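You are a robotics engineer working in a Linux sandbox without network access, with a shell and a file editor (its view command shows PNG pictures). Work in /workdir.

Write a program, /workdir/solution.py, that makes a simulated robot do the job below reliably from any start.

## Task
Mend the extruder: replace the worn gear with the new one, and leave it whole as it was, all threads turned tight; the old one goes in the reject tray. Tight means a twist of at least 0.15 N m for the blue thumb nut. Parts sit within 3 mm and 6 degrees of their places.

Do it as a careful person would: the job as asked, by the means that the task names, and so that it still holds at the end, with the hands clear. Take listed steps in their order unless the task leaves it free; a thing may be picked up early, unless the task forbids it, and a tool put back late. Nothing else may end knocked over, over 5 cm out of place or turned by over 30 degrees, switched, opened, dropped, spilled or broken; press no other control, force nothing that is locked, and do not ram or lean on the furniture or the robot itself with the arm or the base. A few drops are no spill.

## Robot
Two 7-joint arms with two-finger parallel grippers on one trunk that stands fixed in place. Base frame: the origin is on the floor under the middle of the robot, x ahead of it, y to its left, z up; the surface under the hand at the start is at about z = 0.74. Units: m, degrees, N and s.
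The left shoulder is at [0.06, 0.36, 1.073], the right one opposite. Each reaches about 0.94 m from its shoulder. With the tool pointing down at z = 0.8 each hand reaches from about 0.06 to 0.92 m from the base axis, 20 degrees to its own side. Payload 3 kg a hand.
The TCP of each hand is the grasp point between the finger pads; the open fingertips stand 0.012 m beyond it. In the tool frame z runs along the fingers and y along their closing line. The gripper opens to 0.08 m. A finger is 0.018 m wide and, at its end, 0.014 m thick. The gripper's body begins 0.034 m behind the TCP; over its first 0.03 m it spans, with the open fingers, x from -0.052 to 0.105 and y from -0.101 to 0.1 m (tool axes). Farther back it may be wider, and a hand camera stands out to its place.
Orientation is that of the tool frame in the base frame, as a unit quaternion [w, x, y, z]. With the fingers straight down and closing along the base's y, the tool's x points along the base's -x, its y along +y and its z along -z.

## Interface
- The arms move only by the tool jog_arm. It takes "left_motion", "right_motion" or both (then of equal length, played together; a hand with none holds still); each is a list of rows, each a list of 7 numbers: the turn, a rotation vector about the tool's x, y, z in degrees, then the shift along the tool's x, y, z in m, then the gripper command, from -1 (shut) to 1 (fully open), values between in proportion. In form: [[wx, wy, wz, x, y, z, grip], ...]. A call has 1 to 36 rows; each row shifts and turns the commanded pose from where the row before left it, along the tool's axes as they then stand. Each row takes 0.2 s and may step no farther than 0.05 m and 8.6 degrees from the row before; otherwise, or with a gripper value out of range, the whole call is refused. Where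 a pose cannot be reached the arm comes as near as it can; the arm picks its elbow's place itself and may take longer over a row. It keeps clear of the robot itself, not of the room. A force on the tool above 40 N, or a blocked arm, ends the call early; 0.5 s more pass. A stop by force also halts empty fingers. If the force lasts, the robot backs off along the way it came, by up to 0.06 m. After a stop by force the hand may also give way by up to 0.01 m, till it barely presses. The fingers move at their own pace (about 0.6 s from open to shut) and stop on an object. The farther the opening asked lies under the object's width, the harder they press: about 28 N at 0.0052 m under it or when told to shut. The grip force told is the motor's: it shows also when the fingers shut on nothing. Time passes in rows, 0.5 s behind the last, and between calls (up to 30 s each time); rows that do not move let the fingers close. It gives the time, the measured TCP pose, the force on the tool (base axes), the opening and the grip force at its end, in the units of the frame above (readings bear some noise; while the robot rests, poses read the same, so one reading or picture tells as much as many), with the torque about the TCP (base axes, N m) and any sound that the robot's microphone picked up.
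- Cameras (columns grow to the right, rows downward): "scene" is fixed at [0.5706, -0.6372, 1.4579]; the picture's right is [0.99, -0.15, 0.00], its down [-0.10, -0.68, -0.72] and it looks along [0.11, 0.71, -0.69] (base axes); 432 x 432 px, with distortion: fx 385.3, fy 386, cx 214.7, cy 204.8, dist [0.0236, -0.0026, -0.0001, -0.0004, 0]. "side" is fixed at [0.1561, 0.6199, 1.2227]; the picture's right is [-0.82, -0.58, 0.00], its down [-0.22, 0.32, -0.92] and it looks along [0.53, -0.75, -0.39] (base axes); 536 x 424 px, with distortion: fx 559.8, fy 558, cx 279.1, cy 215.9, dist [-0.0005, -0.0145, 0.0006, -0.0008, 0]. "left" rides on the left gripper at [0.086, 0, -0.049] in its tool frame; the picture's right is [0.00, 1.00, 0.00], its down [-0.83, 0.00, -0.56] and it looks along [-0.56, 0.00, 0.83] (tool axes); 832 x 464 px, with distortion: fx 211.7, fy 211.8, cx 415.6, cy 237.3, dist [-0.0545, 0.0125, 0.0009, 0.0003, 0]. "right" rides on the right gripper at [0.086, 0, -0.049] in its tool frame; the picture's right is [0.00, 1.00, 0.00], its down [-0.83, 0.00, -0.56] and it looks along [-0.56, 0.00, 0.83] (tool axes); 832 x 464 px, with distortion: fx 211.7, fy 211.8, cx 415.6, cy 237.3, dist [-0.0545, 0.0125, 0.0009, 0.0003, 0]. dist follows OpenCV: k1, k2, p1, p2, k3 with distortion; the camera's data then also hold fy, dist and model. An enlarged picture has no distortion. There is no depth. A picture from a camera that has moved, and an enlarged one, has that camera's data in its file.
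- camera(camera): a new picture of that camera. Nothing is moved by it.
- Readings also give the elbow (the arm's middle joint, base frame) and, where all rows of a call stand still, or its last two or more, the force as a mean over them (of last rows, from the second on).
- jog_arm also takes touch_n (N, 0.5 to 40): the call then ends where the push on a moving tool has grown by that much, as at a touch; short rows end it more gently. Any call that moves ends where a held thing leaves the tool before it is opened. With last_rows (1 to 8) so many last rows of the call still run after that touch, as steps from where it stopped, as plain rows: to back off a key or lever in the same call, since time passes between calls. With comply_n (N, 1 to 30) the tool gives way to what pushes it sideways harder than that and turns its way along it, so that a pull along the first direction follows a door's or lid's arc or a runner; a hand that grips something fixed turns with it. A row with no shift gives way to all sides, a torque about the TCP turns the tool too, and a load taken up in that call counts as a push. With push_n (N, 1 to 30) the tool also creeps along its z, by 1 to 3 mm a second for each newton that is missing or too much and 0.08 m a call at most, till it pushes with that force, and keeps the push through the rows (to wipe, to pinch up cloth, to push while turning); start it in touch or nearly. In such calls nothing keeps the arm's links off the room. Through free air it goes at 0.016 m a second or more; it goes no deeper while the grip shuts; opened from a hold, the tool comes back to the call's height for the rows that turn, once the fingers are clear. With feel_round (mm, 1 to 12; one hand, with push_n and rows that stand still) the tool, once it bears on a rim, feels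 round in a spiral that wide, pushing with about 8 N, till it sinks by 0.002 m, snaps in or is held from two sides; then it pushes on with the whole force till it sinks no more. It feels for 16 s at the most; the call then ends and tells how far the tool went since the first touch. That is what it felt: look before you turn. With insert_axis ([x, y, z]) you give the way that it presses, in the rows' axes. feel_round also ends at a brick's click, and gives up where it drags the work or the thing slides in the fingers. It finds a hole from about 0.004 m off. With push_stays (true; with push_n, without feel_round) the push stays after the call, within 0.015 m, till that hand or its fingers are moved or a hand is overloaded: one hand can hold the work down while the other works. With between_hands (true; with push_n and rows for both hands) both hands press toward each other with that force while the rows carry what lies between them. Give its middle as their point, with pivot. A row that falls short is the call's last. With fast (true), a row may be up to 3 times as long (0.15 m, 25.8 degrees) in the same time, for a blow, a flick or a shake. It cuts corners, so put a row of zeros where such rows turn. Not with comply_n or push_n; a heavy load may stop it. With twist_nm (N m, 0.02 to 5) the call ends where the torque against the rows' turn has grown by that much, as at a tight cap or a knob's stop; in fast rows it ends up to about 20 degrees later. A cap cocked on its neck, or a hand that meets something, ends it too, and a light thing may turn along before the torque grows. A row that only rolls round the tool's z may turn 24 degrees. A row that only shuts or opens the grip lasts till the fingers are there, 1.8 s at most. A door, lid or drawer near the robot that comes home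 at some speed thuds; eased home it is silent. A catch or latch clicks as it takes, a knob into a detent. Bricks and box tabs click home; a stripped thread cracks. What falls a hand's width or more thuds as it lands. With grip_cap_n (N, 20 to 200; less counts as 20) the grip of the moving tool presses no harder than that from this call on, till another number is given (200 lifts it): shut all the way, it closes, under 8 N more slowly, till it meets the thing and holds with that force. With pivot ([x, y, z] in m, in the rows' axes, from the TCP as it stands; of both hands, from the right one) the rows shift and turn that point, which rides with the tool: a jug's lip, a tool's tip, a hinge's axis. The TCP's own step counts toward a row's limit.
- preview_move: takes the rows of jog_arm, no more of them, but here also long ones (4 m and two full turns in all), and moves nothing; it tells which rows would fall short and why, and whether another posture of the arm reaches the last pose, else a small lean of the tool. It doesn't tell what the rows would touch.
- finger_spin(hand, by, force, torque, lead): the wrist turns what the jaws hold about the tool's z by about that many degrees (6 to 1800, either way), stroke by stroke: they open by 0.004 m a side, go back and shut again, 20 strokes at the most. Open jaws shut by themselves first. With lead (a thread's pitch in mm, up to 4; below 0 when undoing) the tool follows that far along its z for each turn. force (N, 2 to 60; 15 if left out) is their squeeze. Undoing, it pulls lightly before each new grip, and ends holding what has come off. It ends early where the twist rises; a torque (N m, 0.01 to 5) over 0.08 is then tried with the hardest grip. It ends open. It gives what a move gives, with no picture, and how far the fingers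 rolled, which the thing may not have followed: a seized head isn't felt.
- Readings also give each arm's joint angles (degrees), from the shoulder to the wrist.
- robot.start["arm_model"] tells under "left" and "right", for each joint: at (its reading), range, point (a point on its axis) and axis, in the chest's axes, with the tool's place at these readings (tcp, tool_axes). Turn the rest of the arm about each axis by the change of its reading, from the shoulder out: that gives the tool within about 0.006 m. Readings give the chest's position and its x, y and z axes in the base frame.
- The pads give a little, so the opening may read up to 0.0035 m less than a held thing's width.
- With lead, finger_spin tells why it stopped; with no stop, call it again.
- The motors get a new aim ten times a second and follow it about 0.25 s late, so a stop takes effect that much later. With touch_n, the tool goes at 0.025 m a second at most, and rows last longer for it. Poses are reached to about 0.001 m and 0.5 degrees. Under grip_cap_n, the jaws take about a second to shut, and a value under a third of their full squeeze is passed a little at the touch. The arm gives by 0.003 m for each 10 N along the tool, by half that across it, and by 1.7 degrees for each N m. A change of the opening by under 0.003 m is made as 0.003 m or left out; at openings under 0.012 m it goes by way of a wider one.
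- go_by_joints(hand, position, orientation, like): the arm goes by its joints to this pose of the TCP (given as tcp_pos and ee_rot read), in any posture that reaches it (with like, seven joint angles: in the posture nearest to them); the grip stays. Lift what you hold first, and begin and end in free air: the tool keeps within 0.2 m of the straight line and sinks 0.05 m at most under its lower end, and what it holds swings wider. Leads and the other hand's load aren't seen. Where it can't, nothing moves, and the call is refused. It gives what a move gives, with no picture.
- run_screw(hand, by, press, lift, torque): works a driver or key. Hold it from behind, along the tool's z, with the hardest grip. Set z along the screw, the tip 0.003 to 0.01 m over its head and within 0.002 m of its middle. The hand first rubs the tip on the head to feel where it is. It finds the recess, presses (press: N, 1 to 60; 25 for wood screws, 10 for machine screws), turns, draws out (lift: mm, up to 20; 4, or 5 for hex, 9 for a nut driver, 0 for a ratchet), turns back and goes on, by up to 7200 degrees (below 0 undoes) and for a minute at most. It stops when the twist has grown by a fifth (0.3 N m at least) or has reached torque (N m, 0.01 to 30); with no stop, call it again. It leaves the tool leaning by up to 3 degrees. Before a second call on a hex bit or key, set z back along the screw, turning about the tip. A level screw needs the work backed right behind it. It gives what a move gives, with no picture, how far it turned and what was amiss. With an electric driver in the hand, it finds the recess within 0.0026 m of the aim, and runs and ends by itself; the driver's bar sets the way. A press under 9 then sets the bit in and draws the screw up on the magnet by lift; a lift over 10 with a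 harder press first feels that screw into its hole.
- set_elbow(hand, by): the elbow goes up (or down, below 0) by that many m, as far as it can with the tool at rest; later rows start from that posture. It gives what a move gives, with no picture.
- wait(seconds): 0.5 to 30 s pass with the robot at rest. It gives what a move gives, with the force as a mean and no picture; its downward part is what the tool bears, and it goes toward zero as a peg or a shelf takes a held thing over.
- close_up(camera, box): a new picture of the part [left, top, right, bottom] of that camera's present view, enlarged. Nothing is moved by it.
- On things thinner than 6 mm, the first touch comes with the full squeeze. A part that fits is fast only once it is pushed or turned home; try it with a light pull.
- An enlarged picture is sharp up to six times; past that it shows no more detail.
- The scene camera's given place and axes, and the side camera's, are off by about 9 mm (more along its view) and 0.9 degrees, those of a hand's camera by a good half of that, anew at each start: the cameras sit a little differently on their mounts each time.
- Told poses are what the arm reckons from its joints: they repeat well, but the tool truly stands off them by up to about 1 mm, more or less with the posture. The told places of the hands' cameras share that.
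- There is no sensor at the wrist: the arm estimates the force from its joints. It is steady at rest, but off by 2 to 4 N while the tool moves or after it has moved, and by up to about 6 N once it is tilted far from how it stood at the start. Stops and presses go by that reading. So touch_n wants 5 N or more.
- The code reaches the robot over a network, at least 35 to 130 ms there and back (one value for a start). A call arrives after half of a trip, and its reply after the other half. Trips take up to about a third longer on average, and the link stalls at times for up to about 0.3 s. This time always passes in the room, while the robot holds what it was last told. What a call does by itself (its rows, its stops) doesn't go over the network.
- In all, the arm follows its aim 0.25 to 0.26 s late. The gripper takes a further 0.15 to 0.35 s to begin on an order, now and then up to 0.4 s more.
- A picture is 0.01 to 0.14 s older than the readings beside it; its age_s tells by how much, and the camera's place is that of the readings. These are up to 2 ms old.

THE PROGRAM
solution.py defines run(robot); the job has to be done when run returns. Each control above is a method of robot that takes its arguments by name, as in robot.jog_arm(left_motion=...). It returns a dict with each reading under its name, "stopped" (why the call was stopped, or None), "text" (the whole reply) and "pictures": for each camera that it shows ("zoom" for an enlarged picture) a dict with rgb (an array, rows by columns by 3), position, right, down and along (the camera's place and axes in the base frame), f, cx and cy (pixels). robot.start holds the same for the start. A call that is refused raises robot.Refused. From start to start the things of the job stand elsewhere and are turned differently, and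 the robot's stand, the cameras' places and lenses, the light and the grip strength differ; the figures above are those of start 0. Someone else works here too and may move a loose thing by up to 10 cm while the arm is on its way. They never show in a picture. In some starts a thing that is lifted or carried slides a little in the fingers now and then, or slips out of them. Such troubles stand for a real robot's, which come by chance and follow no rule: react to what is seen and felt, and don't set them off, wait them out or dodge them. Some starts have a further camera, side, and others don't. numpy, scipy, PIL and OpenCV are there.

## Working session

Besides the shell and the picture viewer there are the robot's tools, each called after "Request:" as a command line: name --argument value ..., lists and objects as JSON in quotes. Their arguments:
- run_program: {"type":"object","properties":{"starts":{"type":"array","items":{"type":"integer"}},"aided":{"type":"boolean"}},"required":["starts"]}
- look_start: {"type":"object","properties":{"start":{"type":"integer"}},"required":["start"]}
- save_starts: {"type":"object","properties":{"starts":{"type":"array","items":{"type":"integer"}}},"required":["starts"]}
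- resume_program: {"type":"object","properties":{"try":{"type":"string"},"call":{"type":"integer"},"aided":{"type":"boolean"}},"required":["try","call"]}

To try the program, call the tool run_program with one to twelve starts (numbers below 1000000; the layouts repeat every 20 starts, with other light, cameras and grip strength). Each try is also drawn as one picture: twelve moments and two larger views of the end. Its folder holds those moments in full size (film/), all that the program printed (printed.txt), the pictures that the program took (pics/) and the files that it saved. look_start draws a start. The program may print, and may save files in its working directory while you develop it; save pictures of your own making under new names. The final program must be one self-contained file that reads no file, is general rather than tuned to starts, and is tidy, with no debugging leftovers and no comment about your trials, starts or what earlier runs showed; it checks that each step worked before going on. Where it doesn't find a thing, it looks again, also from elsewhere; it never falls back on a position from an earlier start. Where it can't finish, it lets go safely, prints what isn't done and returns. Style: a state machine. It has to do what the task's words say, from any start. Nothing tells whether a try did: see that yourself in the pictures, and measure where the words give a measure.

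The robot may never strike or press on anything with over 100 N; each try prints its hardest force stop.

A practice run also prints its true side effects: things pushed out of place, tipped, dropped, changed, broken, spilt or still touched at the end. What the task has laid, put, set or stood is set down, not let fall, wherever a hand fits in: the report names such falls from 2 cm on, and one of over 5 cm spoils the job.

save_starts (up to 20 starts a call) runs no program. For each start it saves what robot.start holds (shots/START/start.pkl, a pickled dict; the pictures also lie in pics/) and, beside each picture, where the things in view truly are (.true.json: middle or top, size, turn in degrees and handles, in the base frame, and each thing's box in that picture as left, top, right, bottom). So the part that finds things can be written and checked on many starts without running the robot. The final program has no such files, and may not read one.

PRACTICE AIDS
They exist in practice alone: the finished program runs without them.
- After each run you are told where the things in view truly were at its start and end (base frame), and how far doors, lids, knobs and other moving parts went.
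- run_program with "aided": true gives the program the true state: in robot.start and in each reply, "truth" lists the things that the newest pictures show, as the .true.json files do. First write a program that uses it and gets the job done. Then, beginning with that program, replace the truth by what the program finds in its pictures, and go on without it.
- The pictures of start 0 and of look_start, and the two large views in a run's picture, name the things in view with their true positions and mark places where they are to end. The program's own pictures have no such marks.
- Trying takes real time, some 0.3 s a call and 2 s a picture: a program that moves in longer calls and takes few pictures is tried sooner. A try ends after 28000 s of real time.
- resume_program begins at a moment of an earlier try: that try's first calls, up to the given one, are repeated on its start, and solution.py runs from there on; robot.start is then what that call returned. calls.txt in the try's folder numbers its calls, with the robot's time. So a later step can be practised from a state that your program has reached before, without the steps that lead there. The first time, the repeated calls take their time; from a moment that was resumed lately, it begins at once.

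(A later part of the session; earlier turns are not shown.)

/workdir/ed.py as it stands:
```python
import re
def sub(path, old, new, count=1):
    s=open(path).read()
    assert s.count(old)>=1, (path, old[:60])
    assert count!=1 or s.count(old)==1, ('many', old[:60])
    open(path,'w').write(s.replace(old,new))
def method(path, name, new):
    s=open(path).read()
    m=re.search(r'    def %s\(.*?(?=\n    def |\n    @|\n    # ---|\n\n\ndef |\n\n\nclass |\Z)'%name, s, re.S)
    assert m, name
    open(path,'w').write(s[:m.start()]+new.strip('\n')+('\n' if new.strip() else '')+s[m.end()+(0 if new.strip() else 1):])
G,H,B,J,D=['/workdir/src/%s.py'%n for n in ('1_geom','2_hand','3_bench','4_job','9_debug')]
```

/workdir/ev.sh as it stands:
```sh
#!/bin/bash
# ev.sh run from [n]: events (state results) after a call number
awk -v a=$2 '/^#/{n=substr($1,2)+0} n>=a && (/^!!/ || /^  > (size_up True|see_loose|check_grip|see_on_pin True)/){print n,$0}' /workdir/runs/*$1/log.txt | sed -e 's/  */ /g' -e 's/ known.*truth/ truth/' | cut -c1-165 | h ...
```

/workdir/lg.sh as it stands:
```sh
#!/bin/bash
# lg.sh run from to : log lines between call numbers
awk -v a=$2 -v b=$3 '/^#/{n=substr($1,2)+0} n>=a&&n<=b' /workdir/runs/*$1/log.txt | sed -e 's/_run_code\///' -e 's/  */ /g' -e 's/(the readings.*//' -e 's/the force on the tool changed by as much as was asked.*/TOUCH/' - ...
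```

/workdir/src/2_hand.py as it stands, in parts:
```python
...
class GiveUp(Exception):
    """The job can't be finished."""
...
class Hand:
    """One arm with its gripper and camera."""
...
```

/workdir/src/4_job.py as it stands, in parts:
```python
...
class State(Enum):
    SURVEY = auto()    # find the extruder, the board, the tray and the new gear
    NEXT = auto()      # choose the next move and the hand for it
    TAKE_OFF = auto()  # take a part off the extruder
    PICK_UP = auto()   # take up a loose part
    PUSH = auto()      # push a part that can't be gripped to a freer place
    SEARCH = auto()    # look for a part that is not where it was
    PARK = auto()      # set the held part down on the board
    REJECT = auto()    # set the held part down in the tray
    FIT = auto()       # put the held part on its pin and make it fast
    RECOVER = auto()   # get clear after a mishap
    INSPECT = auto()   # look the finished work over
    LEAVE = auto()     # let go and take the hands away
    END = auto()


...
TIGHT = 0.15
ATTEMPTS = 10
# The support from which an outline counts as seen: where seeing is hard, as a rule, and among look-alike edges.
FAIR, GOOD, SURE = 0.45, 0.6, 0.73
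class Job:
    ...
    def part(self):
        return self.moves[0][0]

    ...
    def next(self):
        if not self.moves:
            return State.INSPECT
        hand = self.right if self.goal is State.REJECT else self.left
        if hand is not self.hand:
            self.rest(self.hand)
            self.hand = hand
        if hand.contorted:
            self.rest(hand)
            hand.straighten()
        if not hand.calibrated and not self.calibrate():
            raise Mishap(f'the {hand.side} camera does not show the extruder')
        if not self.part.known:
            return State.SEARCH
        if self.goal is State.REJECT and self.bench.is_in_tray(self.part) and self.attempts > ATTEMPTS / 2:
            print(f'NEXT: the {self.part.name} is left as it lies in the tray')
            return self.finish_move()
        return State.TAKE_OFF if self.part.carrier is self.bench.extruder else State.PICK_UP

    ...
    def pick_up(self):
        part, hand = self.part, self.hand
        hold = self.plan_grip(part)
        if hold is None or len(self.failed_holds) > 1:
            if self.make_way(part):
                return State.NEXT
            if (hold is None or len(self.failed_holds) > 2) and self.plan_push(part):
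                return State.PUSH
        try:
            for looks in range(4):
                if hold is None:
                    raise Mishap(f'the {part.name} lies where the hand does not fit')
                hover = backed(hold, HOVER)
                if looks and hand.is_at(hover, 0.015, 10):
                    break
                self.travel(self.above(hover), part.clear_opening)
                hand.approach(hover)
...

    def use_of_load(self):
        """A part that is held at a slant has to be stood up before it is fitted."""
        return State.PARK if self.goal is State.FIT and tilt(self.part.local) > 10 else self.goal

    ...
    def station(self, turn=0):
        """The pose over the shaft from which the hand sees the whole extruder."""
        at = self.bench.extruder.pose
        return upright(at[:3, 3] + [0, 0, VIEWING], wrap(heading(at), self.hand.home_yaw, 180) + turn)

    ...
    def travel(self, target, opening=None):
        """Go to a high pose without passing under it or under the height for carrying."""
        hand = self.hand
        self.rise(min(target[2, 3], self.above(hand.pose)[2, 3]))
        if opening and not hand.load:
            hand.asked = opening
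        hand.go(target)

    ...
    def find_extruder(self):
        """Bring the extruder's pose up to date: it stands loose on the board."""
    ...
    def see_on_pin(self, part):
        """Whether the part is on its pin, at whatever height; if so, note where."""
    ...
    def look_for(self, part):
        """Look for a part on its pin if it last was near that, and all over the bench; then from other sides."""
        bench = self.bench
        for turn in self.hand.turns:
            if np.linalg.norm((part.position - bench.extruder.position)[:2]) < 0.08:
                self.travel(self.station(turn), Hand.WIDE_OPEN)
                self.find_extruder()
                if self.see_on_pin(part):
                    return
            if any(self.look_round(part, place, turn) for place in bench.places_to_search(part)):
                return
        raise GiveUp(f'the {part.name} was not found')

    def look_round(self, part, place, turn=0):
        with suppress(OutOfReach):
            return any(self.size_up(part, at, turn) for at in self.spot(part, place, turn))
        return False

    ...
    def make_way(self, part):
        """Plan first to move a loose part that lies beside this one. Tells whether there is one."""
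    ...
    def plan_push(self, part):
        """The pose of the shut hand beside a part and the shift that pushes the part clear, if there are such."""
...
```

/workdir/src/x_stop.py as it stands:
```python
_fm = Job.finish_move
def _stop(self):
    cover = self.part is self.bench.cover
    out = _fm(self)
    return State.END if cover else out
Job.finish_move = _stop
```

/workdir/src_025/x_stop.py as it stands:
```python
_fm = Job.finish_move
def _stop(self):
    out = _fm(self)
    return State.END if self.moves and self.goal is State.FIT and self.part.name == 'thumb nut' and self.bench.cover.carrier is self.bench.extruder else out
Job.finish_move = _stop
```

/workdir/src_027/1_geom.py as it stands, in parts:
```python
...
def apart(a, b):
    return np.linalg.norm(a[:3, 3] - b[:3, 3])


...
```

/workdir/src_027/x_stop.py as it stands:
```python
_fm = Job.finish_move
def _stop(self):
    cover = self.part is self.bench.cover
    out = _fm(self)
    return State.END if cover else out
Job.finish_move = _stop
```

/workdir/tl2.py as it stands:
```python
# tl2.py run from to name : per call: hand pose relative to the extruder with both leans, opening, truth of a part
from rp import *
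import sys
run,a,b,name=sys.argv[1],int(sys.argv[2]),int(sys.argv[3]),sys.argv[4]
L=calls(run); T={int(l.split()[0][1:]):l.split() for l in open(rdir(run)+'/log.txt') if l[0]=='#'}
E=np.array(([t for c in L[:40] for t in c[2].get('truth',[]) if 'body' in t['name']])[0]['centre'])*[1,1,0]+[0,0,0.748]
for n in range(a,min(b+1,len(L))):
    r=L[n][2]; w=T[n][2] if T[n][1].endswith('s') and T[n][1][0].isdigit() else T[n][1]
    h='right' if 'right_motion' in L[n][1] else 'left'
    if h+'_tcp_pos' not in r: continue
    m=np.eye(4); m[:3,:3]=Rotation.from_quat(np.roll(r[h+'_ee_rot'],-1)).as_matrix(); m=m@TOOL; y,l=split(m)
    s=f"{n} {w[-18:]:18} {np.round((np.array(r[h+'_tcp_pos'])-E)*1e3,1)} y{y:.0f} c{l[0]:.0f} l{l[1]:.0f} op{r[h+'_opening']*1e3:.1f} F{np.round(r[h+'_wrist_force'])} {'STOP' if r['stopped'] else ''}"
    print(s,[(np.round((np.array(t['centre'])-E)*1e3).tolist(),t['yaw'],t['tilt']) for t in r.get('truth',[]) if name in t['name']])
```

Request:
run_program --starts '[0,1,2,3,4,5,6,7,8,9,11,14]' --aided true

```text
start 0: the program ran to its end; ended at 1424 s after 777 calls; force stops 0; side effects: none; picture: runs/029_start0/film.png
truly, at the start (base frame, m): new gear middle [0.693, 0.276, 0.756], turned 31.0 degrees; extruder cover middle [0.685, 0.0, 0.83], turned -90.0 degrees; blue thumb nut middle [0.685, 0.046, 0.841], turned -90.0 degrees; blue thumb nut middle [0.685, -0.046, 0.841], turned -90.0 degrees; feed wheel middle [0.685, 0.0, 0.848], turned -90.0 degrees; worn gear middle [0.685, 0.0, 0.81], turned -90.0 degrees; scrap top [0.615, -0.24, 0.752], turned -90.0 degrees; reject tray middle [0.615, -0.24, 0.76], turned -90.0 degrees; extruder body middle [0.685, 0.0, 0.799], turned -90.0 degrees; extruder parts board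 middle [0.685, 0.0, 0.748], turned -90.0 degrees
truly, at the end (base frame, m): new gear middle [0.685, 0.003, 0.81], turned 96.0 degrees; extruder cover middle [0.686, 0.003, 0.83], turned -85.0 degrees; blue thumb nut middle [0.681, 0.049, 0.841], turned 137.0 degrees; blue thumb nut middle [0.689, -0.043, 0.841], turned -59.0 degrees; feed wheel middle [0.685, 0.003, 0.848], turned -77.0 degrees; worn gear middle [0.615, -0.24, 0.76], turned -91.0 degrees; scrap top [0.615, -0.24, 0.752], turned -90.0 degrees; reject tray middle [0.615, -0.24, 0.76], turned -90.0 degrees
TAKE_OFF: the fingers did not close on the thumb nut
TAKE_OFF: the thumb nut is not on the extruder
Done: the new gear is in, the extruder is whole and the worn gear is in the reject tray.

start 1: the program ran to its end; ended at 1076 s after 630 calls; force stops 0; side effects: none; picture: runs/029_start1/film.png
truly, at the start (base frame, m): new gear middle [0.622, 0.253, 0.756], turned 105.0 degrees; extruder cover middle [0.585, 0.05, 0.83], turned -90.0 degrees; blue thumb nut middle [0.585, 0.096, 0.841], turned -90.0 degrees; blue thumb nut middle [0.585, 0.004, 0.841], turned -90.0 degrees; feed wheel middle [0.585, 0.05, 0.848], turned -90.0 degrees; worn gear middle [0.585, 0.05, 0.81], turned -90.0 degrees; scrap top [0.556, -0.089, 0.752], turned -175.0 degrees; reject tray middle [0.556, -0.089, 0.76], turned -175.0 degrees; extruder body middle [0.585, 0.05, 0.799], turned -90.0 degrees; extruder parts board middle [0.585, 0.05, 0.748], turned -90.0 degrees; extruder leaflet middle [0.896, 0.137, 0.873], turned -84.0 degrees
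truly, at the end (base frame, m): new gear middle [0.585, 0.051, 0.81], turned 45.0 degrees; extruder cover middle [0.586, 0.05, 0.83], turned -91.0 degrees; blue thumb nut middle [0.586, 0.097, 0.841], turned 97.0 degrees; blue thumb nut middle [0.585, 0.005, 0.841], turned 109.0 degrees; feed wheel middle [0.585, 0.051, 0.848], turned -91.0 degrees; worn gear middle [0.558, -0.089, 0.76], turned -90.0 degrees; scrap top [0.556, -0.089, 0.752], turned -175.0 degrees
Done: the new gear is in, the extruder is whole and the worn gear is in the reject tray.

start 2: the program ran to its end; ended at 1263 s after 690 calls; force stops 0; side effects: none; picture: runs/029_start2/film.png
truly, at the start (base frame, m): new gear middle [0.645, 0.184, 0.756], turned -171.0 degrees; extruder cover middle [0.635, -0.05, 0.83], turned -90.0 degrees; blue thumb nut middle [0.635, -0.004, 0.841], turned -90.0 degrees; blue thumb nut middle [0.635, -0.096, 0.841], turned -90.0 degrees; feed wheel middle [0.635, -0.05, 0.848], turned -90.0 degrees; worn gear middle [0.635, -0.05, 0.81], turned -90.0 degrees; scrap top [0.565, -0.29, 0.752], turned -90.0 degrees; extruder body middle [0.635, -0.05, 0.799], turned -90.0 degrees; reject tray middle [0.565, -0.29, 0.76], turned -90.0 degrees; extruder parts board middle [0.635, -0.05, 0.748], turned -90.0 degrees
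truly, at the end (base frame, m): new gear middle [0.635, -0.05, 0.81], turned -82.0 degrees; extruder cover middle [0.636, -0.051, 0.83], turned -91.0 degrees; blue thumb nut middle [0.636, -0.004, 0.841], turned 93.0 degrees; blue thumb nut middle [0.634, -0.096, 0.841], turned 100.0 degrees; feed wheel middle [0.635, -0.05, 0.848], turned -91.0 degrees; worn gear middle [0.566, -0.292, 0.76], turned -94.0 degrees; scrap top [0.565, -0.29, 0.752], turned -90.0 degrees; reject tray middle [0.565, -0.29, 0.76], turned -90.0 degrees
PICK_UP: the left hand met something on its way
Done: the new gear is in, the extruder is whole and the worn gear is in the reject tray.

start 3: the program ran to its end; ended at 380 s after 234 calls; force stops 0; side effects: none; picture: runs/029_start3/film.png
truly, at the start (base frame, m): new gear middle [0.567, 0.199, 0.756], turned -53.0 degrees; extruder cover middle [0.535, 0.0, 0.83], turned -90.0 degrees; blue thumb nut middle [0.535, 0.046, 0.841], turned -90.0 degrees; blue thumb nut middle [0.535, -0.046, 0.841], turned -90.0 degrees; feed wheel middle [0.535, 0.0, 0.848], turned -90.0 degrees; worn gear middle [0.535, 0.0, 0.81], turned -90.0 degrees; scrap top [0.529, -0.136, 0.752], turned -169.0 degrees; reject tray middle [0.529, -0.136, 0.76], turned -169.0 degrees; extruder body middle [0.535, 0.0, 0.799], turned -90.0 degrees; extruder parts board middle [0.535, 0.0, 0.748], turned -90.0 degrees; extruder leaflet middle [0.882, -0.065, 0.873], turned -102.0 degrees
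truly, at the end (base frame, m): new gear middle [0.567, 0.199, 0.756], turned -53.0 degrees; ball bearing middle [0.535, 0.002, 0.821], turned -90.0 degrees; extruder cover middle [0.533, 0.006, 0.853], turned -92.0 degrees; blue thumb nut middle [0.512, 0.164, 0.755], turned 107.0 degrees; blue thumb nut middle [0.452, 0.127, 0.755], turned -118.0 degrees; feed wheel middle [0.536, 0.128, 0.755], turned -90.0 degrees; worn gear middle [0.535, 0.002, 0.81], turned -90.0 degrees; scrap top [0.529, -0.136, 0.752], turned -169.0 degrees; reject tray middle [0.529, -0.136, 0.76], turned -169.0 degrees
SEARCH: the extruder is not where it was
SEARCH: the extruder is not where it was
SEARCH: the extruder is not where it was
SEARCH: the extruder is not where it was
SEARCH: the extruder is not where it was
SEARCH: the extruder is not where it was
SEARCH: the extruder is not where it was
SEARCH: the extruder is not where it was
SEARCH: the extruder is not where it was
Not done: the extruder is not where it was. Still to do: park the cover, park the bearing, reject the worn gear, fit the new gear, fit the bearing, fit the cover, fit the thumb nut, fit the thumb nut, fit the feed wheel.

start 4: the program ran to its end; ended at 1304 s after 689 calls; force stops 0; side effects: none; picture: runs/029_start4/film.png
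truly, at the start (base frame, m): new gear middle [0.434, 0.259, 0.756], turned 33.0 degrees; extruder cover middle [0.485, 0.1, 0.83], turned -90.0 degrees; blue thumb nut middle [0.485, 0.146, 0.841], turned -90.0 degrees; blue thumb nut middle [0.485, 0.054, 0.841], turned -90.0 degrees; feed wheel middle [0.485, 0.1, 0.848], turned -90.0 degrees; worn gear middle [0.485, 0.1, 0.81], turned -90.0 degrees; scrap top [0.415, -0.14, 0.752], turned -90.0 degrees; extruder leaflet middle [0.812, 0.062, 0.873], turned -94.0 degrees; extruder body middle [0.485, 0.1, 0.799], turned -90.0 degrees; reject tray middle [0.415, -0.14, 0.76], turned -90.0 degrees; extruder parts board middle [0.485, 0.1, 0.748], turned -90.0 degrees
truly, at the end (base frame, m): new gear middle [0.484, 0.1, 0.81], turned 34.0 degrees; extruder cover middle [0.485, 0.1, 0.83], turned -91.0 degrees; blue thumb nut middle [0.485, 0.146, 0.841], turned 95.0 degrees; blue thumb nut middle [0.483, 0.054, 0.841], turned 106.0 degrees; feed wheel middle [0.484, 0.1, 0.848], turned -95.0 degrees; worn gear middle [0.416, -0.142, 0.76], turned -90.0 degrees; scrap top [0.415, -0.14, 0.752], turned -90.0 degrees; yellow cloth middle [0.659, -0.531, 0.761], its own corners [[0.602, -0.595, 0.741], [0.577, -0.528, 0.741], [0.732, -0.54, 0.741], [0.708, -0.645, 0.742]], 24% lying open; reject tray middle [0.415, -0.14, 0.76], turned -90.0 degrees; extruder body middle [0.484, 0.1, 0.799], turned -91.0 degrees
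PUSH: the cover is pushed to where the hand has room
FIT: the thread of the thumb nut did not catch
Done: the new gear is in, the extruder is whole and the worn gear is in the reject tray.

start 5: the program ran to its end; ended at 1442 s after 735 calls; force stops 0; side effects: none; picture: runs/029_start5/film.png
truly, at the start (base frame, m): new gear middle [0.59, 0.284, 0.756], turned 14.0 degrees; extruder cover middle [0.685, 0.1, 0.83], turned -90.0 degrees; blue thumb nut middle [0.685, 0.146, 0.841], turned -90.0 degrees; blue thumb nut middle [0.685, 0.054, 0.841], turned -90.0 degrees; feed wheel middle [0.685, 0.1, 0.848], turned -90.0 degrees; worn gear middle [0.685, 0.1, 0.81], turned -90.0 degrees; scrap top [0.615, -0.14, 0.752], turned -90.0 degrees; reject tray middle [0.615, -0.14, 0.76], turned -90.0 degrees; extruder body middle [0.685, 0.1, 0.799], turned -90.0 degrees; extruder parts board middle [0.685, 0.1, 0.748], turned -90.0 degrees
truly, at the end (base frame, m): new gear middle [0.686, 0.103, 0.81], turned 12.0 degrees; extruder cover middle [0.686, 0.103, 0.83], turned -92.0 degrees; blue thumb nut middle [0.687, 0.149, 0.841], turned 101.0 degrees; blue thumb nut middle [0.684, 0.057, 0.841], turned 101.0 degrees; feed wheel middle [0.685, 0.103, 0.848], turned -92.0 degrees; worn gear middle [0.616, -0.141, 0.76], turned -90.0 degrees; scrap top [0.615, -0.14, 0.752], turned -90.0 degrees
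PUSH: the cover is pushed to where the hand has room
PICK_UP: the cover slipped from the fingers
Done: the new gear is in, the extruder is whole and the worn gear is in the reject tray.

start 6: the program ran to its end; ended at 9505 s after 4868 calls; force stops 0; side effects: ex worn was dropped, not set down; picture: runs/029_start6/film.png
truly, at the start (base frame, m): new gear middle [0.637, 0.267, 0.756], turned 135.0 degrees; extruder cover middle [0.635, 0.05, 0.83], turned -90.0 degrees; blue thumb nut middle [0.635, 0.096, 0.841], turned -90.0 degrees; blue thumb nut middle [0.635, 0.004, 0.841], turned -90.0 degrees; feed wheel middle [0.635, 0.05, 0.848], turned -90.0 degrees; worn gear middle [0.635, 0.05, 0.81], turned -90.0 degrees; scrap top [0.565, -0.19, 0.752], turned -90.0 degrees; reject tray middle [0.565, -0.19, 0.76], turned -90.0 degrees; extruder body middle [0.635, 0.05, 0.799], turned -90.0 degrees; extruder parts board middle [0.635, 0.05, 0.748], turned -90.0 degrees
truly, at the end (base frame, m): new gear middle [0.637, 0.267, 0.756], turned 135.0 degrees; ball bearing middle [0.58, 0.245, 0.751], turned -88.0 degrees; extruder cover middle [0.676, 0.275, 0.752], turned -91.0 degrees; blue thumb nut middle [0.573, 0.178, 0.755], turned -133.0 degrees; blue thumb nut middle [0.55, 0.334, 0.755], turned -112.0 degrees; feed wheel middle [0.636, 0.179, 0.755], turned -90.0 degrees; worn gear middle [0.863, 0.137, 0.749], turned -5.0 degrees; scrap top [0.565, -0.19, 0.752], turned -90.0 degrees; reject tray middle [0.565, -0.19, 0.76], turned -90.0 degrees
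PICK_UP: the worn gear is not where it was
PICK_UP: the fingers did not close on the worn gear
PICK_UP: the bearing is in the way and is moved first
PICK_UP: the bearing is not where it was
PICK_UP: the bearing is not where it was
PICK_UP: the thumb nut is in the way and is moved first
PICK_UP: the fingers did not close on the worn gear
PICK_UP: the fingers did not close on the worn gear
PICK_UP: the thumb nut is in the way and is moved first
PICK_UP: the thumb nut is not where it was
PICK_UP: the thumb nut lies where the hand does not fit
PICK_UP: the thumb nut lies where the hand does not fit
PICK_UP: the thumb nut lies where the hand does not fit
PICK_UP: the thumb nut lies where the hand does not fit
PICK_UP: the thumb nut lies where the hand does not fit
PICK_UP: the thumb nut lies where the hand does not fit
PICK_UP: the thumb nut lies where the hand does not fit
PICK_UP: the thumb nut lies where the hand does not fit
PICK_UP: the thumb nut lies where the hand does not fit
Not done: the thumb nut lies where the hand does not fit. Still to do: park the thumb nut, reject the worn gear, fit the new gear, fit the bearing, fit the cover, fit the thumb nut, fit the thumb nut, fit the feed wheel.

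start 7: the program ran to its end; ended at 1335 s after 693 calls; force stops 0; side effects: none; picture: runs/029_start7/film.png
truly, at the start (base frame, m): new gear middle [0.579, 0.307, 0.756], turned -80.0 degrees; extruder cover middle [0.685, 0.05, 0.83], turned -90.0 degrees; blue thumb nut middle [0.685, 0.096, 0.841], turned -90.0 degrees; blue thumb nut middle [0.685, 0.004, 0.841], turned -90.0 degrees; feed wheel middle [0.685, 0.05, 0.848], turned -90.0 degrees; worn gear middle [0.685, 0.05, 0.81], turned -90.0 degrees; scrap top [0.615, -0.19, 0.752], turned -90.0 degrees; reject tray middle [0.615, -0.19, 0.76], turned -90.0 degrees; extruder body middle [0.685, 0.05, 0.799], turned -90.0 degrees; extruder parts board middle [0.685, 0.05, 0.748], turned -90.0 degrees
truly, at the end (base frame, m): new gear middle [0.686, 0.051, 0.81], turned -83.0 degrees; extruder cover middle [0.686, 0.051, 0.83], turned -91.0 degrees; blue thumb nut middle [0.686, 0.097, 0.841], turned 98.0 degrees; blue thumb nut middle [0.685, 0.005, 0.841], turned 22.0 degrees; feed wheel middle [0.686, 0.051, 0.848], turned -99.0 degrees; worn gear middle [0.616, -0.183, 0.76], turned 85.0 degrees; scrap top [0.616, -0.19, 0.752], turned -90.0 degrees; reject tray middle [0.616, -0.19, 0.76], turned -90.0 degrees
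Done: the new gear is in, the extruder is whole and the worn gear is in the reject tray.

start 8: the program ran to its end; ended at 1277 s after 642 calls; force stops 0; side effects: none; picture: runs/029_start8/film.png
truly, at the start (base frame, m): new gear middle [0.47, 0.343, 0.756], turned 92.0 degrees; extruder cover middle [0.485, 0.1, 0.83], turned -90.0 degrees; blue thumb nut middle [0.485, 0.146, 0.841], turned -90.0 degrees; blue thumb nut middle [0.485, 0.054, 0.841], turned -90.0 degrees; feed wheel middle [0.485, 0.1, 0.848], turned -90.0 degrees; worn gear middle [0.485, 0.1, 0.81], turned -90.0 degrees; scrap top [0.468, -0.035, 0.752], turned -164.0 degrees; reject tray middle [0.468, -0.035, 0.76], turned -164.0 degrees; extruder body middle [0.485, 0.1, 0.799], turned -90.0 degrees; extruder parts board middle [0.485, 0.1, 0.748], turned -90.0 degrees
truly, at the end (base frame, m): new gear middle [0.482, 0.102, 0.81], turned 91.0 degrees; extruder cover middle [0.482, 0.102, 0.83], turned 90.0 degrees; blue thumb nut middle [0.483, 0.148, 0.841], turned 112.0 degrees; blue thumb nut middle [0.481, 0.056, 0.841], turned 127.0 degrees; feed wheel middle [0.482, 0.102, 0.848], turned -90.0 degrees; worn gear middle [0.468, -0.036, 0.76], turned -91.0 degrees; scrap top [0.468, -0.035, 0.752], turned -163.0 degrees; yellow cloth middle [0.659, -0.531, 0.761], its own corners [[0.602, -0.595, 0.741], [0.577, -0.528, 0.741], [0.732, -0.54, 0.741], [0.708, -0.645, 0.742]], 24% lying open; extruder body middle [0.482, 0.102, 0.799], turned -91.0 degrees
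PUSH: the cover is pushed to where the hand has room
PUSH: the cover is pushed to where the hand has room
Done: the new gear is in, the extruder is whole and the worn gear is in the reject tray.

start 9: the program ran to its end; ended at 908 s after 471 calls; force stops 0; side effects: none; picture: runs/029_start9/film.png
truly, at the start (base frame, m): new gear middle [0.546, 0.339, 0.756], turned -22.0 degrees; extruder cover middle [0.535, 0.15, 0.83], turned -90.0 degrees; blue thumb nut middle [0.535, 0.196, 0.841], turned -90.0 degrees; blue thumb nut middle [0.535, 0.104, 0.841], turned -90.0 degrees; feed wheel middle [0.535, 0.15, 0.848], turned -90.0 degrees; worn gear middle [0.535, 0.15, 0.81], turned -90.0 degrees; scrap top [0.465, -0.09, 0.752], turned -90.0 degrees; reject tray middle [0.465, -0.09, 0.76], turned -90.0 degrees; extruder body middle [0.535, 0.15, 0.799], turned -90.0 degrees; extruder parts board middle [0.535, 0.15, 0.748], turned -90.0 degrees
truly, at the end (base frame, m): new gear middle [0.535, 0.149, 0.81], turned 42.0 degrees; ball bearing middle [0.535, 0.149, 0.821], turned -88.0 degrees; extruder cover middle [0.535, 0.157, 0.853], turned -93.0 degrees; blue thumb nut middle [0.439, 0.276, 0.755], turned -119.0 degrees; blue thumb nut middle [0.487, 0.312, 0.755], turned -116.0 degrees; feed wheel middle [0.523, 0.277, 0.755], turned -90.0 degrees; worn gear middle [0.464, -0.09, 0.76], turned -115.0 degrees; scrap top [0.465, -0.09, 0.752], turned -90.0 degrees; extruder body middle [0.535, 0.149, 0.799], turned -89.0 degrees; yellow cloth middle [0.709, -0.481, 0.761], its own corners [[0.652, -0.545, 0.741], [0.627, -0.478, 0.741], [0.782, -0.49, 0.741], [0.758, -0.595, 0.742]], 24% lying open; extruder parts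 board middle [0.535, 0.15, 0.748], turned -90.0 degrees
PUSH: the cover is pushed to where the hand has room
SEARCH: the extruder is not where it was
SEARCH: the extruder is not where it was
SEARCH: the extruder is not where it was
SEARCH: the extruder is not where it was
SEARCH: the extruder is not where it was
SEARCH: the extruder is not where it was
SEARCH: the extruder is not where it was
SEARCH: the extruder is not where it was
SEARCH: the extruder is not where it was
Not done: the extruder is not where it was. Still to do: fit the cover, fit the thumb nut, fit the thumb nut, fit the feed wheel.

start 11: the program ran to its end; ended at 1305 s after 561 calls; force stops 0; side effects: none; picture: runs/029_start11/film.png
truly, at the start (base frame, m): new gear middle [0.539, 0.295, 0.756], turned -132.0 degrees; extruder cover middle [0.585, 0.1, 0.83], turned -90.0 degrees; blue thumb nut middle [0.585, 0.146, 0.841], turned -90.0 degrees; blue thumb nut middle [0.585, 0.054, 0.841], turned -90.0 degrees; feed wheel middle [0.585, 0.1, 0.848], turned -90.0 degrees; worn gear middle [0.585, 0.1, 0.81], turned -90.0 degrees; scrap top [0.515, -0.14, 0.752], turned -90.0 degrees; reject tray middle [0.515, -0.14, 0.76], turned -90.0 degrees; extruder body middle [0.585, 0.1, 0.799], turned -90.0 degrees; extruder parts board middle [0.585, 0.1, 0.748], turned -90.0 degrees
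truly, at the end (base frame, m): new gear middle [0.584, 0.101, 0.81], turned -102.0 degrees; ball bearing middle [0.585, 0.101, 0.821], turned -93.0 degrees; extruder cover middle [0.564, 0.276, 0.752], turned -106.0 degrees; blue thumb nut middle [0.597, 0.269, 0.755], turned -119.0 degrees; blue thumb nut middle [0.502, 0.225, 0.755], turned -122.0 degrees; feed wheel middle [0.586, 0.227, 0.755], turned -91.0 degrees; worn gear middle [0.515, -0.145, 0.761], turned -180.0 degrees; scrap top [0.515, -0.14, 0.752], turned -90.0 degrees; reject tray middle [0.515, -0.14, 0.76], turned -90.0 degrees
PARK: the left hand met something on its way
PARK: the left hand met something on its way
PARK: the left hand met something on its way
PARK: the left hand met something on its way
PARK: the left hand met something on its way
PARK: the left hand met something on its way
PARK: the left hand met something on its way
PARK: the left hand met something on its way
PARK: the left hand met something on its way
Not done: the left hand met something on its way. Still to do: fit the cover, fit the thumb nut, fit the thumb nut, fit the feed wheel.

start 14: the program ran to its end; ended at 1145 s after 655 calls; force stops 0; side effects: none; picture: runs/029_start14/film.png
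truly, at the start (base frame, m): new gear middle [0.661, 0.264, 0.756], turned -45.0 degrees; extruder cover middle [0.685, 0.0, 0.83], turned -90.0 degrees; blue thumb nut middle [0.685, 0.046, 0.841], turned -90.0 degrees; blue thumb nut middle [0.685, -0.046, 0.841], turned -90.0 degrees; feed wheel middle [0.685, 0.0, 0.848], turned -90.0 degrees; worn gear middle [0.685, 0.0, 0.81], turned -90.0 degrees; scrap top [0.615, -0.24, 0.752], turned -90.0 degrees; reject tray middle [0.615, -0.24, 0.76], turned -90.0 degrees; extruder body middle [0.685, 0.0, 0.799], turned -90.0 degrees; extruder parts board middle [0.685, 0.0, 0.748], turned -90.0 degrees
truly, at the end (base frame, m): new gear middle [0.684, 0.0, 0.81], turned -47.0 degrees; extruder cover middle [0.684, 0.001, 0.83], turned -94.0 degrees; blue thumb nut middle [0.687, 0.046, 0.841], turned 93.0 degrees; blue thumb nut middle [0.681, -0.046, 0.841], turned 93.0 degrees; feed wheel middle [0.684, 0.0, 0.848], turned -93.0 degrees; worn gear middle [0.615, -0.24, 0.76], turned -91.0 degrees; scrap top [0.616, -0.239, 0.752], turned -90.0 degrees; reject tray middle [0.616, -0.239, 0.76], turned -90.0 degrees
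Done: the new gear is in, the extruder is whole and the worn gear is in the reject tray.
```

```bash
cd /workdir; n=$(awk '/^#/{n=substr($1,2)+0} /met something/{print n; exit}' runs/029_start11/log.txt); echo $n; ./ev.sh 029_start11 $((n-60)) 14; python3 tl2.py 029_start11 $((n-14)) $((n+12)) cover | cut -c1-150
```

```text
502
447 > see_loose False cover err [-4.5 6.4 -7.8] yaw -89.7/-91.0 tilt 0.0/154 at [0.621, 0.257, 0.76]
453 > see_loose True thumb nut err [ 0.3 -0.7 0.4] yaw -90.1/-119.0 tilt 0.0/0 at [0.597, 0.269, 0.755]
454 > see_loose True feed wheel err [-0. -0.3 0.2] yaw -75.0/-90.0 tilt 0.0/0 at [0.586, 0.227, 0.755]
454 > size_up True cover err [ 0.2 -0.2 0. ] yaw 88.8/-91.0 tilt 26.5/154 at [0.621, 0.257, 0.76]
454 !! park Mishap the cover does not stand upright yet
459 > see_loose True cover err [ 0.2 -0.4 0.2] yaw 88.9/-91.0 tilt 26.5/154 at [0.621, 0.257, 0.76]
470 !! STAGED cover -50 18 [([-41.0, -32.0, 13.0], 180)]
486 > size_up True cover err [-0.6 -0.3 0.2] yaw 93.4/-87.0 tilt 0.0/180 at [0.544, 0.07, 0.761]
489 > see_loose True cover err [-0.6 0. 0.4] yaw 93.4/-87.0 tilt 0.0/180 at [0.544, 0.07, 0.761]
498 > check_grip False cover err [-1.5 32.2 46.4] yaw -86.9/-87.0 tilt 0.2/114 at [0.546, 0.021, 0.835] local [-41. 0. -18.4] [ 0. -19.9 0. ]
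502 !! park Mishap the left hand met something on its way
504 > check_grip False cover err [ 0.1 40.9 48.5] yaw -90.3/-91.0 tilt 0.5/104 at [0.586, 0.312, 0.831] local [-41. 0. -18.4] [ 0. -19.9 0. ]
508 !! park Mishap the left hand met something on its way
510 > check_grip False cover err [ 0.6 40.8 48.5] yaw -90.1/-90.0 tilt 0.1/105 at [0.64, 0.343, 0.83] local [-41. 0. -18.4] [ 0. -19.9 0. ]
488 k_up/approach/feel [-38.2 -93.5  68.6] y-87 c-0 l20 op49.8 F[ 3.  0. -1.]  [([-41.0, -30.0, 13.0], -87.0, 180)]
490 e_on/approach/feel [-38.4 -85.   44.1] y-87 c-0 l20 op49.8 F[ 2. -0. -1.]  [([-41.0, -30.0, 13.0], -87.0, 180)]
491 e_on/approach/feel [-38.5 -77.9  25.2] y-86 c-0 l20 op49.8 F[ 3. -0. -1.]  [([-41.0, -30.0, 13.0], -87.0, 180)]
492 close_on/reach/go  [-38.8 -77.7  26. ] y-87 c0 l20 op49.8 F[ 3.  1. -0.]  [([-41.0, -30.0, 13.0], -87.0, 180)]
493 close_on/reach/go  [-38.7 -77.8  26.1] y-86 c-0 l20 op49.8 F[ 2. -1. -0.]  [([-41.0, -30.0, 13.0], -87.0, 180)]
494 close_on/reach/go  [-38.9 -77.8  25.1] y-87 c-0 l20 op49.8 F[2. 2. 0.]  [([-41.0, -30.0, 13.0], -87.0, 180)]
495 e_on/close_on/grip [-38.9 -77.8  25.2] y-87 c-0 l20 op35.5 F[ 2.  2. -0.]  [([-41.0, -30.0, 13.0], -87.0, 180)]
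496 k_up/back_off/feel [-38.4 -93.   65.9] y-87 c-0 l20 op35.5 F[ 3.  0. -6.]  [([-41.0, -47.0, 42.0], -86.0, 166)]
497 pick_up/lift/feel  [-37.9 -94.6 145.4] y-87 c-0 l20 op35.3 F[ 3.  0. -2.]  [([-39.0, -79.0, 87.0], -87.0, 114)]
499 has_room/travel/go [-85.9 205.7 145.3] y-90 c-0 l20 op35.3 F[ 2.  0. -1.]  [([-86.0, 212.0, 84.0], -90.0, 103)]
501 has_room/travel/go [  0.7 204.8 143. ] y-90 c1 l20 op35.3 F[ 0.  0. -0.]  [([1.0, 211.0, 82.0], -94.0, 103)]
502 down/approach/feel [  1.5 205.4 117.8] y-90 c0 l20 op35.3 F[-0. -0. -1.] STOP [([2.0, 212.0, 57.0], -91.0, 104)]
503 recover/lift/feel  [  0.7 205.  143.4] y-90 c1 l20 op35.3 F[ 1. -1. -2.]  [([1.0, 212.0, 83.0], -91.0, 104)]
505 has_room/travel/go [-30.3 234.9 143. ] y-90 c-0 l20 op35.3 F[ 2.  2. -2.]  [([-31.0, 242.0, 82.0], -88.0, 104)]
507 has_room/travel/go [ 54.9 235.8 143.8] y-90 c0 l20 op35.3 F[ 3.  1. -3.]  [([55.0, 243.0, 83.0], -90.0, 104)]
508 down/approach/feel [ 55.3 235.9 117.7] y-90 c0 l20 op35.3 F[2. 0. 0.] STOP [([55.0, 243.0, 57.0], -90.0, 105)]
509 recover/lift/feel  [ 55.5 235.9 142.4] y-90 c0 l20 op35.3 F[ 2.  0. -2.]  [([55.0, 243.0, 82.0], -90.0, 105)]
511 has_room/travel/go [-167.9  121.   143.4] y-90 c-0 l20 op35.3 F[ 3.  2. -0.]  [([-168.0, 128.0, 83.0], -89.0, 105)]
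513 has_room/travel/go [-82.8 121.6 143. ] y-90 c-0 l20 op35.3 F[ 2. -0. -1.]  [([-83.0, 129.0, 83.0], -89.0, 105)]
514 down/approach/feel [-83.4 121.1 116.3] y-90 c-0 l20 op35.3 F[ 2.  0. -1.] STOP [([-84.0, 131.0, 57.0], -89.0, 108)]
```

```bash
cd /workdir && for r in 3 9; do n=$(awk '/^#/{n=substr($1,2)+0} /extruder is not where/{print n; exit}' runs/029_start$r/log.txt); echo $n; ./lg.sh 029_start$r $((n-8)) $((n)) 200 | tail -16; done; ./ev.sh 029_start6 150 45
```

```text
179
!! STAGED cover -2 2 [([-2.0, 3.0, 105.0], 24)]
== recover cover attempts 1
#173 305s recover/grip l [533.7, 5.6, 888.9] y-90.2 j7 -53.3 F [-0.3, -0.8, 0.4] Mz -0.09 op 0.0152 0.1 
#174 306s recover/rise/go l [534.0, 6.0, 902.7] y-90.2 j7 -53.2 F [-0.1, 1.3, 0.4] Mz -0.03 op 0.0152 0.0 
#175 308s _run_module_as_main/recover r [450.3, -400.1, 1097.9] y0.0 j7 -3.7 F [-0.2, 0.9, -0.6] Mz 0.0 op 0.08 0.1 
== search cover attempts 1
#176 310s look_for/travel/go l [535.1, 2.2, 903.7] y-90.2 j7 -53.5 F [0.3, 1.3, 1.0] Mz 0.05 op 0.0796 0.0 
#177 look_for/find_extruder/look close_up [347, 118, 486, 311]
 sup [0.49]
#178 look_for/find_extruder/look close_up [321, 84, 512, 345]
 sup [0.16]
#179 look_for/find_extruder/look close_up [199, 0, 634, 464]
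 sup [0.1]
!! find_extruder Mishap the extruder is not where it was
!! search Mishap the extruder is not where it was
== recover cover attempts 2
416
!! STAGED cover 2 5 [([0.0, 7.0, 105.0], 14)]
== recover cover attempts 1
#410 829s recover/grip l [535.7, 155.6, 888.1] y-90.2 j7 -76.6 F [4.3, 2.4, -0.1] Mz 0.15 op 0.0151 0.0 
#411 830s recover/rise/go l [536.0, 156.1, 903.3] y-90.2 j7 -74.9 F [1.9, 2.1, -2.2] Mz 0.12 op 0.0151 0.1 
#412 832s _run_module_as_main/recover r [450.6, -400.1, 1099.0] y90.1 j7 -87.5 F [-3.3, 1.3, 1.0] Mz -0.03 op 0.0319 0.1 
== search cover attempts 1
#413 833s look_for/travel/go l [534.5, 149.2, 903.2] y-88.4 j7 -73.0 F [2.4, 2.6, -0.5] Mz 0.08 op 0.08 0.1 
#414 look_for/find_extruder/look close_up [340, 103, 479, 301]
 sup [0.5]
#415 look_for/find_extruder/look close_up [310, 68, 508, 337]
 sup [0.12]
#416 look_for/find_extruder/look close_up [184, 0, 635, 463]
 sup [0.21]
!! find_extruder Mishap the extruder is not where it was
!! search Mishap the extruder is not where it was
== recover cover attempts 2
152 > see_on_pin True cover err [-0.1 0.6 0.4] yaw -89.3/-89.0 tilt 0.1/0 at [0.635, 0.05, 0.83] seat [ 0. 0. -0.3]
164 !! STAGED cover -49 18 [([-94.0, 20.0, 3.0], 180)]
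180 > size_up True cover err [0.5 0.4 0.5] yaw 86.4/-94.0 tilt 0.0/180 at [0.541, 0.071, 0.752]
183 > see_loose True cover err [ 1.5 1.5 -0.1] yaw 86.7/-94.0 tilt 0.0/180 at [0.541, 0.071, 0.752]
190 > check_grip True cover err [ 1. -0.1 0.6] yaw -93.7/-94.0 tilt 0.2/180 at [0.542, 0.09, 0.88] local [ 40.4 -0.5 -21.8] [-0.4 24. -0.6]
198 > see_loose True cover err [ 0.4 -0.1 0.5] yaw -90.3/-91.0 tilt 0.0/180 at [0.676, 0.275, 0.752]
202 > see_on_pin True bearing err [-0.1 0.9 0.6] yaw -89.2/-89.0 tilt 0.2/0 at [0.635, 0.05, 0.821] seat [-0. 0.3 -0.3]
212 > check_grip True bearing err [ 0.1 -0.3 0.7] yaw -89.2/-87.0 tilt 0.3/0 at [0.634, 0.051, 0.879] local [-0.2 0. 0.4] [-0.1 0.1 -0. ]
220 > see_loose True bearing err [-0.2 0.3 1. ] yaw -89.8/-88.0 tilt 0.0/0 at [0.533, 0.221, 0.751]
232 > see_on_pin True worn gear err [ 0.2 -0.2 1. ] yaw -89.4/-89.0 tilt 0.1/0 at [0.635, 0.05, 0.81] seat [-0.1 0.1 0.8]
242 !! STAGED worn gear 4 -45 [([228.0, 87.0, 1.0], 90)]
481 !! size_up OutOfReach the right hand does not get to its aim
507 > see_loose False thumb nut err [-0.2 0.1 0.1] yaw -89.7/-115.0 tilt 0.0/0 at [0.552, 0.178, 0.755]
507 > size_up True worn gear err [-312.9 37.3 15.3] yaw -0.4/-5.0 tilt 30.2/90 at [0.863, 0.137, 0.749]
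524 > see_loose False worn gear err [-312.9 37.3 15.3] yaw -0.4/-5.0 tilt 30.2/90 at [0.863, 0.137, 0.749]
524 !! pick_up Mishap the worn gear is not where it was
644 !! size_up OutOfReach the right hand does not get to its aim
863 > see_loose False bearing err [-0.2 0.3 1. ] yaw -89.8/-88.0 tilt 0.0/0 at [0.533, 0.221, 0.751]
863 > size_up True worn gear err [-331.6 81.4 8. ] yaw 0.0/-5.0 tilt 180.0/90 at [0.863, 0.137, 0.749]
883 > size_up True thumb nut err [-0.4 0.4 -0. ] yaw -1.7/-115.0 tilt 0.0/0 at [0.552, 0.178, 0.755]
886 > see_loose True worn gear err [-330.9 80.8 8. ] yaw 0.0/-5.0 tilt 180.0/90 at [0.863, 0.137, 0.749]
891 !! pick_up Mishap the fingers did not close on the worn gear
961 !! size_up OutOfReach the right hand does not get to its aim
1192 > size_up True worn gear err [-328.6 85.7 -0.4] yaw 25.1/-5.0 tilt 28.4/90 at [0.863, 0.137, 0.749]
1201 > see_loose False worn gear err [-328.6 85.7 -0.4] yaw 25.1/-5.0 tilt 28.4/90 at [0.863, 0.137, 0.749]
1201 > size_up True bearing err [-0.8 1. 8.3] yaw 92.0/-88.0 tilt 90.0/0 at [0.532, 0.221, 0.751]
1266 !! size_up OutOfReach the right hand does not get to its aim
1482 !! size_up OutOfReach the right hand does not get to its aim
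1701 > see_loose True bearing err [-6.7 1.5 8.3] yaw 97.8/-88.0 tilt 90.0/0 at [0.532, 0.221, 0.751]
1701 > size_up True worn gear err [-328.9 83.4 -0.7] yaw 1.1/-5.0 tilt 15.2/90 at [0.863, 0.137, 0.749]
1706 > see_loose False bearing err [-6.7 1.5 8.3] yaw 97.8/-88.0 tilt 90.0/0 at [0.532, 0.221, 0.751]
1706 !! pick_up Mishap the bearing is not where it was
1727 > see_loose False worn gear err [-328.9 83.4 -0.7] yaw 1.1/-5.0 tilt 15.2/90 at [0.863, 0.137, 0.749]
1727 > size_up True bearing err [-0. 0.6 6.5] yaw 135.1/-88.0 tilt 90.0/0 at [0.532, 0.221, 0.751]
1746 > see_loose False bearing err [-0. 0.6 6.5] yaw 135.1/-88.0 tilt 90.0/0 at [0.532, 0.221, 0.751]
1746 !! pick_up Mishap the bearing is not where it was
1756 > size_up True bearing err [-0. -0.2 1.2] yaw 1.2/-88.0 tilt 0.0/0 at [0.532, 0.221, 0.751]
1773 > see_loose True thumb nut err [-0.2 -0. 0. ] yaw -1.7/-115.0 tilt 0.0/0 at [0.552, 0.178, 0.755]
1781 > check_grip True thumb nut err [0.5 0.5 1. ] yaw -91.9/-115.0 tilt 0.7/0 at [0.551, 0.178, 0.882] local [-0.3 0. 0.5] [-0.1 -0.6 0. ]
1789 > see_loose True thumb nut err [0.1 0. 0.1] yaw -89.5/-112.0 tilt 0.0/0 at [0.55, 0.334, 0.755]
1793 > see_loose True bearing err [-0. 1. 1.1] yaw 1.2/-88.0 tilt 0.0/0 at [0.532, 0.221, 0.751]
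1802 > check_grip True bearing err [-0.3 0.6 0.7] yaw -89.0/-88.0 tilt 0.3/0 at [0.533, 0.22, 0.879] local [ 0.3 -0. 0.3] [ 0.1 0.1 -0. ]
1810 > see_loose True bearing err [ 0.4 -0.1 0.6] yaw -89.5/-88.0 tilt 0.0/0 at [0.58, 0.245, 0.751]
2116 > size_up True worn gear err [-289.8 41.9 7.7] yaw 0.0/-5.0 tilt 180.0/90 at [0.863, 0.137, 0.749]
2119 > see_loose True worn gear err [-288.3 39.5 7.7] yaw 0.0/-5.0 tilt 180.0/90 at [0.863, 0.137, 0.749]
```

```bash
cd /workdir && cp -r src src_029 && cat > /tmp/e.py <<'EOF'
from ed import *
sub(J,'''                self.travel(self.station(turn), Hand.WIDE_OPEN)
                self.find_extruder()
                if self.see_on_pin(part):
                    return
''','''                self.travel(self.station(turn), Hand.WIDE_OPEN)
                with suppress(Mishap):  # the part may lie on the extruder and hide it
                    self.find_extruder()
                if self.see_on_pin(part):
                    return
''')
sub(J,'''        if hold is None or len(self.failed_holds) > 1:
            if self.make_way(part):
                return State.NEXT
            if (hold is None or len(self.failed_holds) > 2) and self.plan_push(part):
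                return State.PUSH
''','''        if (hold is None or len(self.failed_holds) > 1) and self.make_way(part):
            return State.NEXT
        if (hold is None or len(self.failed_holds) > 2 or apart(hold, part.pose) > 0.04) and self.plan_push(part):
            return State.PUSH
''')
sub(J,"push a part that can't be gripped to a freer place","push a part that can't be gripped well to a freer place")
sub(J,"ATTEMPTS = 10\n","ATTEMPTS = 10  # for one move\nTIME_LIMIT = 3000  # s, for the whole job\n")
sub(J,'''            return State.INSPECT
        hand = self.right''','''            return State.INSPECT
        self.check_time()
        hand = self.right''')
sub(J,'''    def look_round(self, part, place, turn=0):
''','''    def look_round(self, part, place, turn=0):
        self.check_time()
''')
sub(J,'''    def use_of_load(self):
''','''    def check_time(self):
        if self.hand.reading['time_s'] > TIME_LIMIT:
            raise GiveUp('the attempts lead nowhere')

    def use_of_load(self):
''')
EOF
PYTHONPATH=. python3 /tmp/e.py; grep -h "ended at\|END" /dev/null; for r in runs/02[0-6]_*; do tail -40 $r/log.txt | grep -o "^#[0-9]* [0-9]*s" | tail -1 | tr '\n' ' '; grep -c "^Done" $r/printed.txt; done | awk '$3==1{print $2+0}' | sort -n | tail -8; grep -n "^== \|^!! STAGED" runs/029_start3/log.txt | sed -n 9,14p
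```

```text
1419
1482
1505
1641
1744
2025
2061
2715
379:!! STAGED cover -2 2 [([-2.0, 3.0, 105.0], 24)]
380:== recover cover attempts 1
384:== search cover attempts 1
394:== recover cover attempts 2
397:== search cover attempts 2
407:== recover cover attempts 3
```

```bash
cd /workdir && sed -i 's/^TIME_LIMIT = 3000 /TIME_LIMIT = 3600 /' src/4_job.py && cp src/x_stop.py src/x_stop2.py && echo "TIME_LIMIT = 650" >> src/x_stop2.py && python3 mkresume.py 029_start3 175 src/x_stop2.py
```

```text
2038 solution.py
search
```

Request:
resume_program --try "029_start3" --call 175 --aided true

```text
start 3: the program ran to its end; ended at 668 s after 120 calls; force stops 0; side effects: none; picture: runs/030_start3/film.png
truly, at the start (base frame, m): new gear middle [0.567, 0.199, 0.756], turned -53.0 degrees; extruder cover middle [0.535, 0.0, 0.83], turned -90.0 degrees; blue thumb nut middle [0.535, 0.046, 0.841], turned -90.0 degrees; blue thumb nut middle [0.535, -0.046, 0.841], turned -90.0 degrees; feed wheel middle [0.535, 0.0, 0.848], turned -90.0 degrees; worn gear middle [0.535, 0.0, 0.81], turned -90.0 degrees; scrap top [0.529, -0.136, 0.752], turned -169.0 degrees; reject tray middle [0.529, -0.136, 0.76], turned -169.0 degrees; extruder body middle [0.535, 0.0, 0.799], turned -90.0 degrees; extruder parts board middle [0.535, 0.0, 0.748], turned -90.0 degrees; extruder leaflet middle [0.882, -0.065, 0.873], turned -102.0 degrees
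truly, at the end (base frame, m): new gear middle [0.567, 0.199, 0.756], turned -53.0 degrees; ball bearing middle [0.535, 0.002, 0.821], turned -90.0 degrees; extruder cover middle [0.533, 0.006, 0.853], turned -92.0 degrees; blue thumb nut middle [0.512, 0.164, 0.755], turned 107.0 degrees; blue thumb nut middle [0.452, 0.127, 0.755], turned -118.0 degrees; feed wheel middle [0.536, 0.128, 0.755], turned -90.0 degrees; worn gear middle [0.535, 0.002, 0.81], turned -90.0 degrees; scrap top [0.529, -0.136, 0.752], turned -169.0 degrees; reject tray middle [0.529, -0.136, 0.76], turned -169.0 degrees
Not done: the attempts lead nowhere. Still to do: park the cover, park the bearing, reject the worn gear, fit the new gear, fit the bearing, fit the cover, fit the thumb nut, fit the thumb nut, fit the feed wheel.
```

```bash
cd /workdir; ./ev.sh 030_start3 0 20
```

```text
4 !! find_extruder Mishap the extruder is not where it was
113 !! search GiveUp the attempts lead nowhere
```

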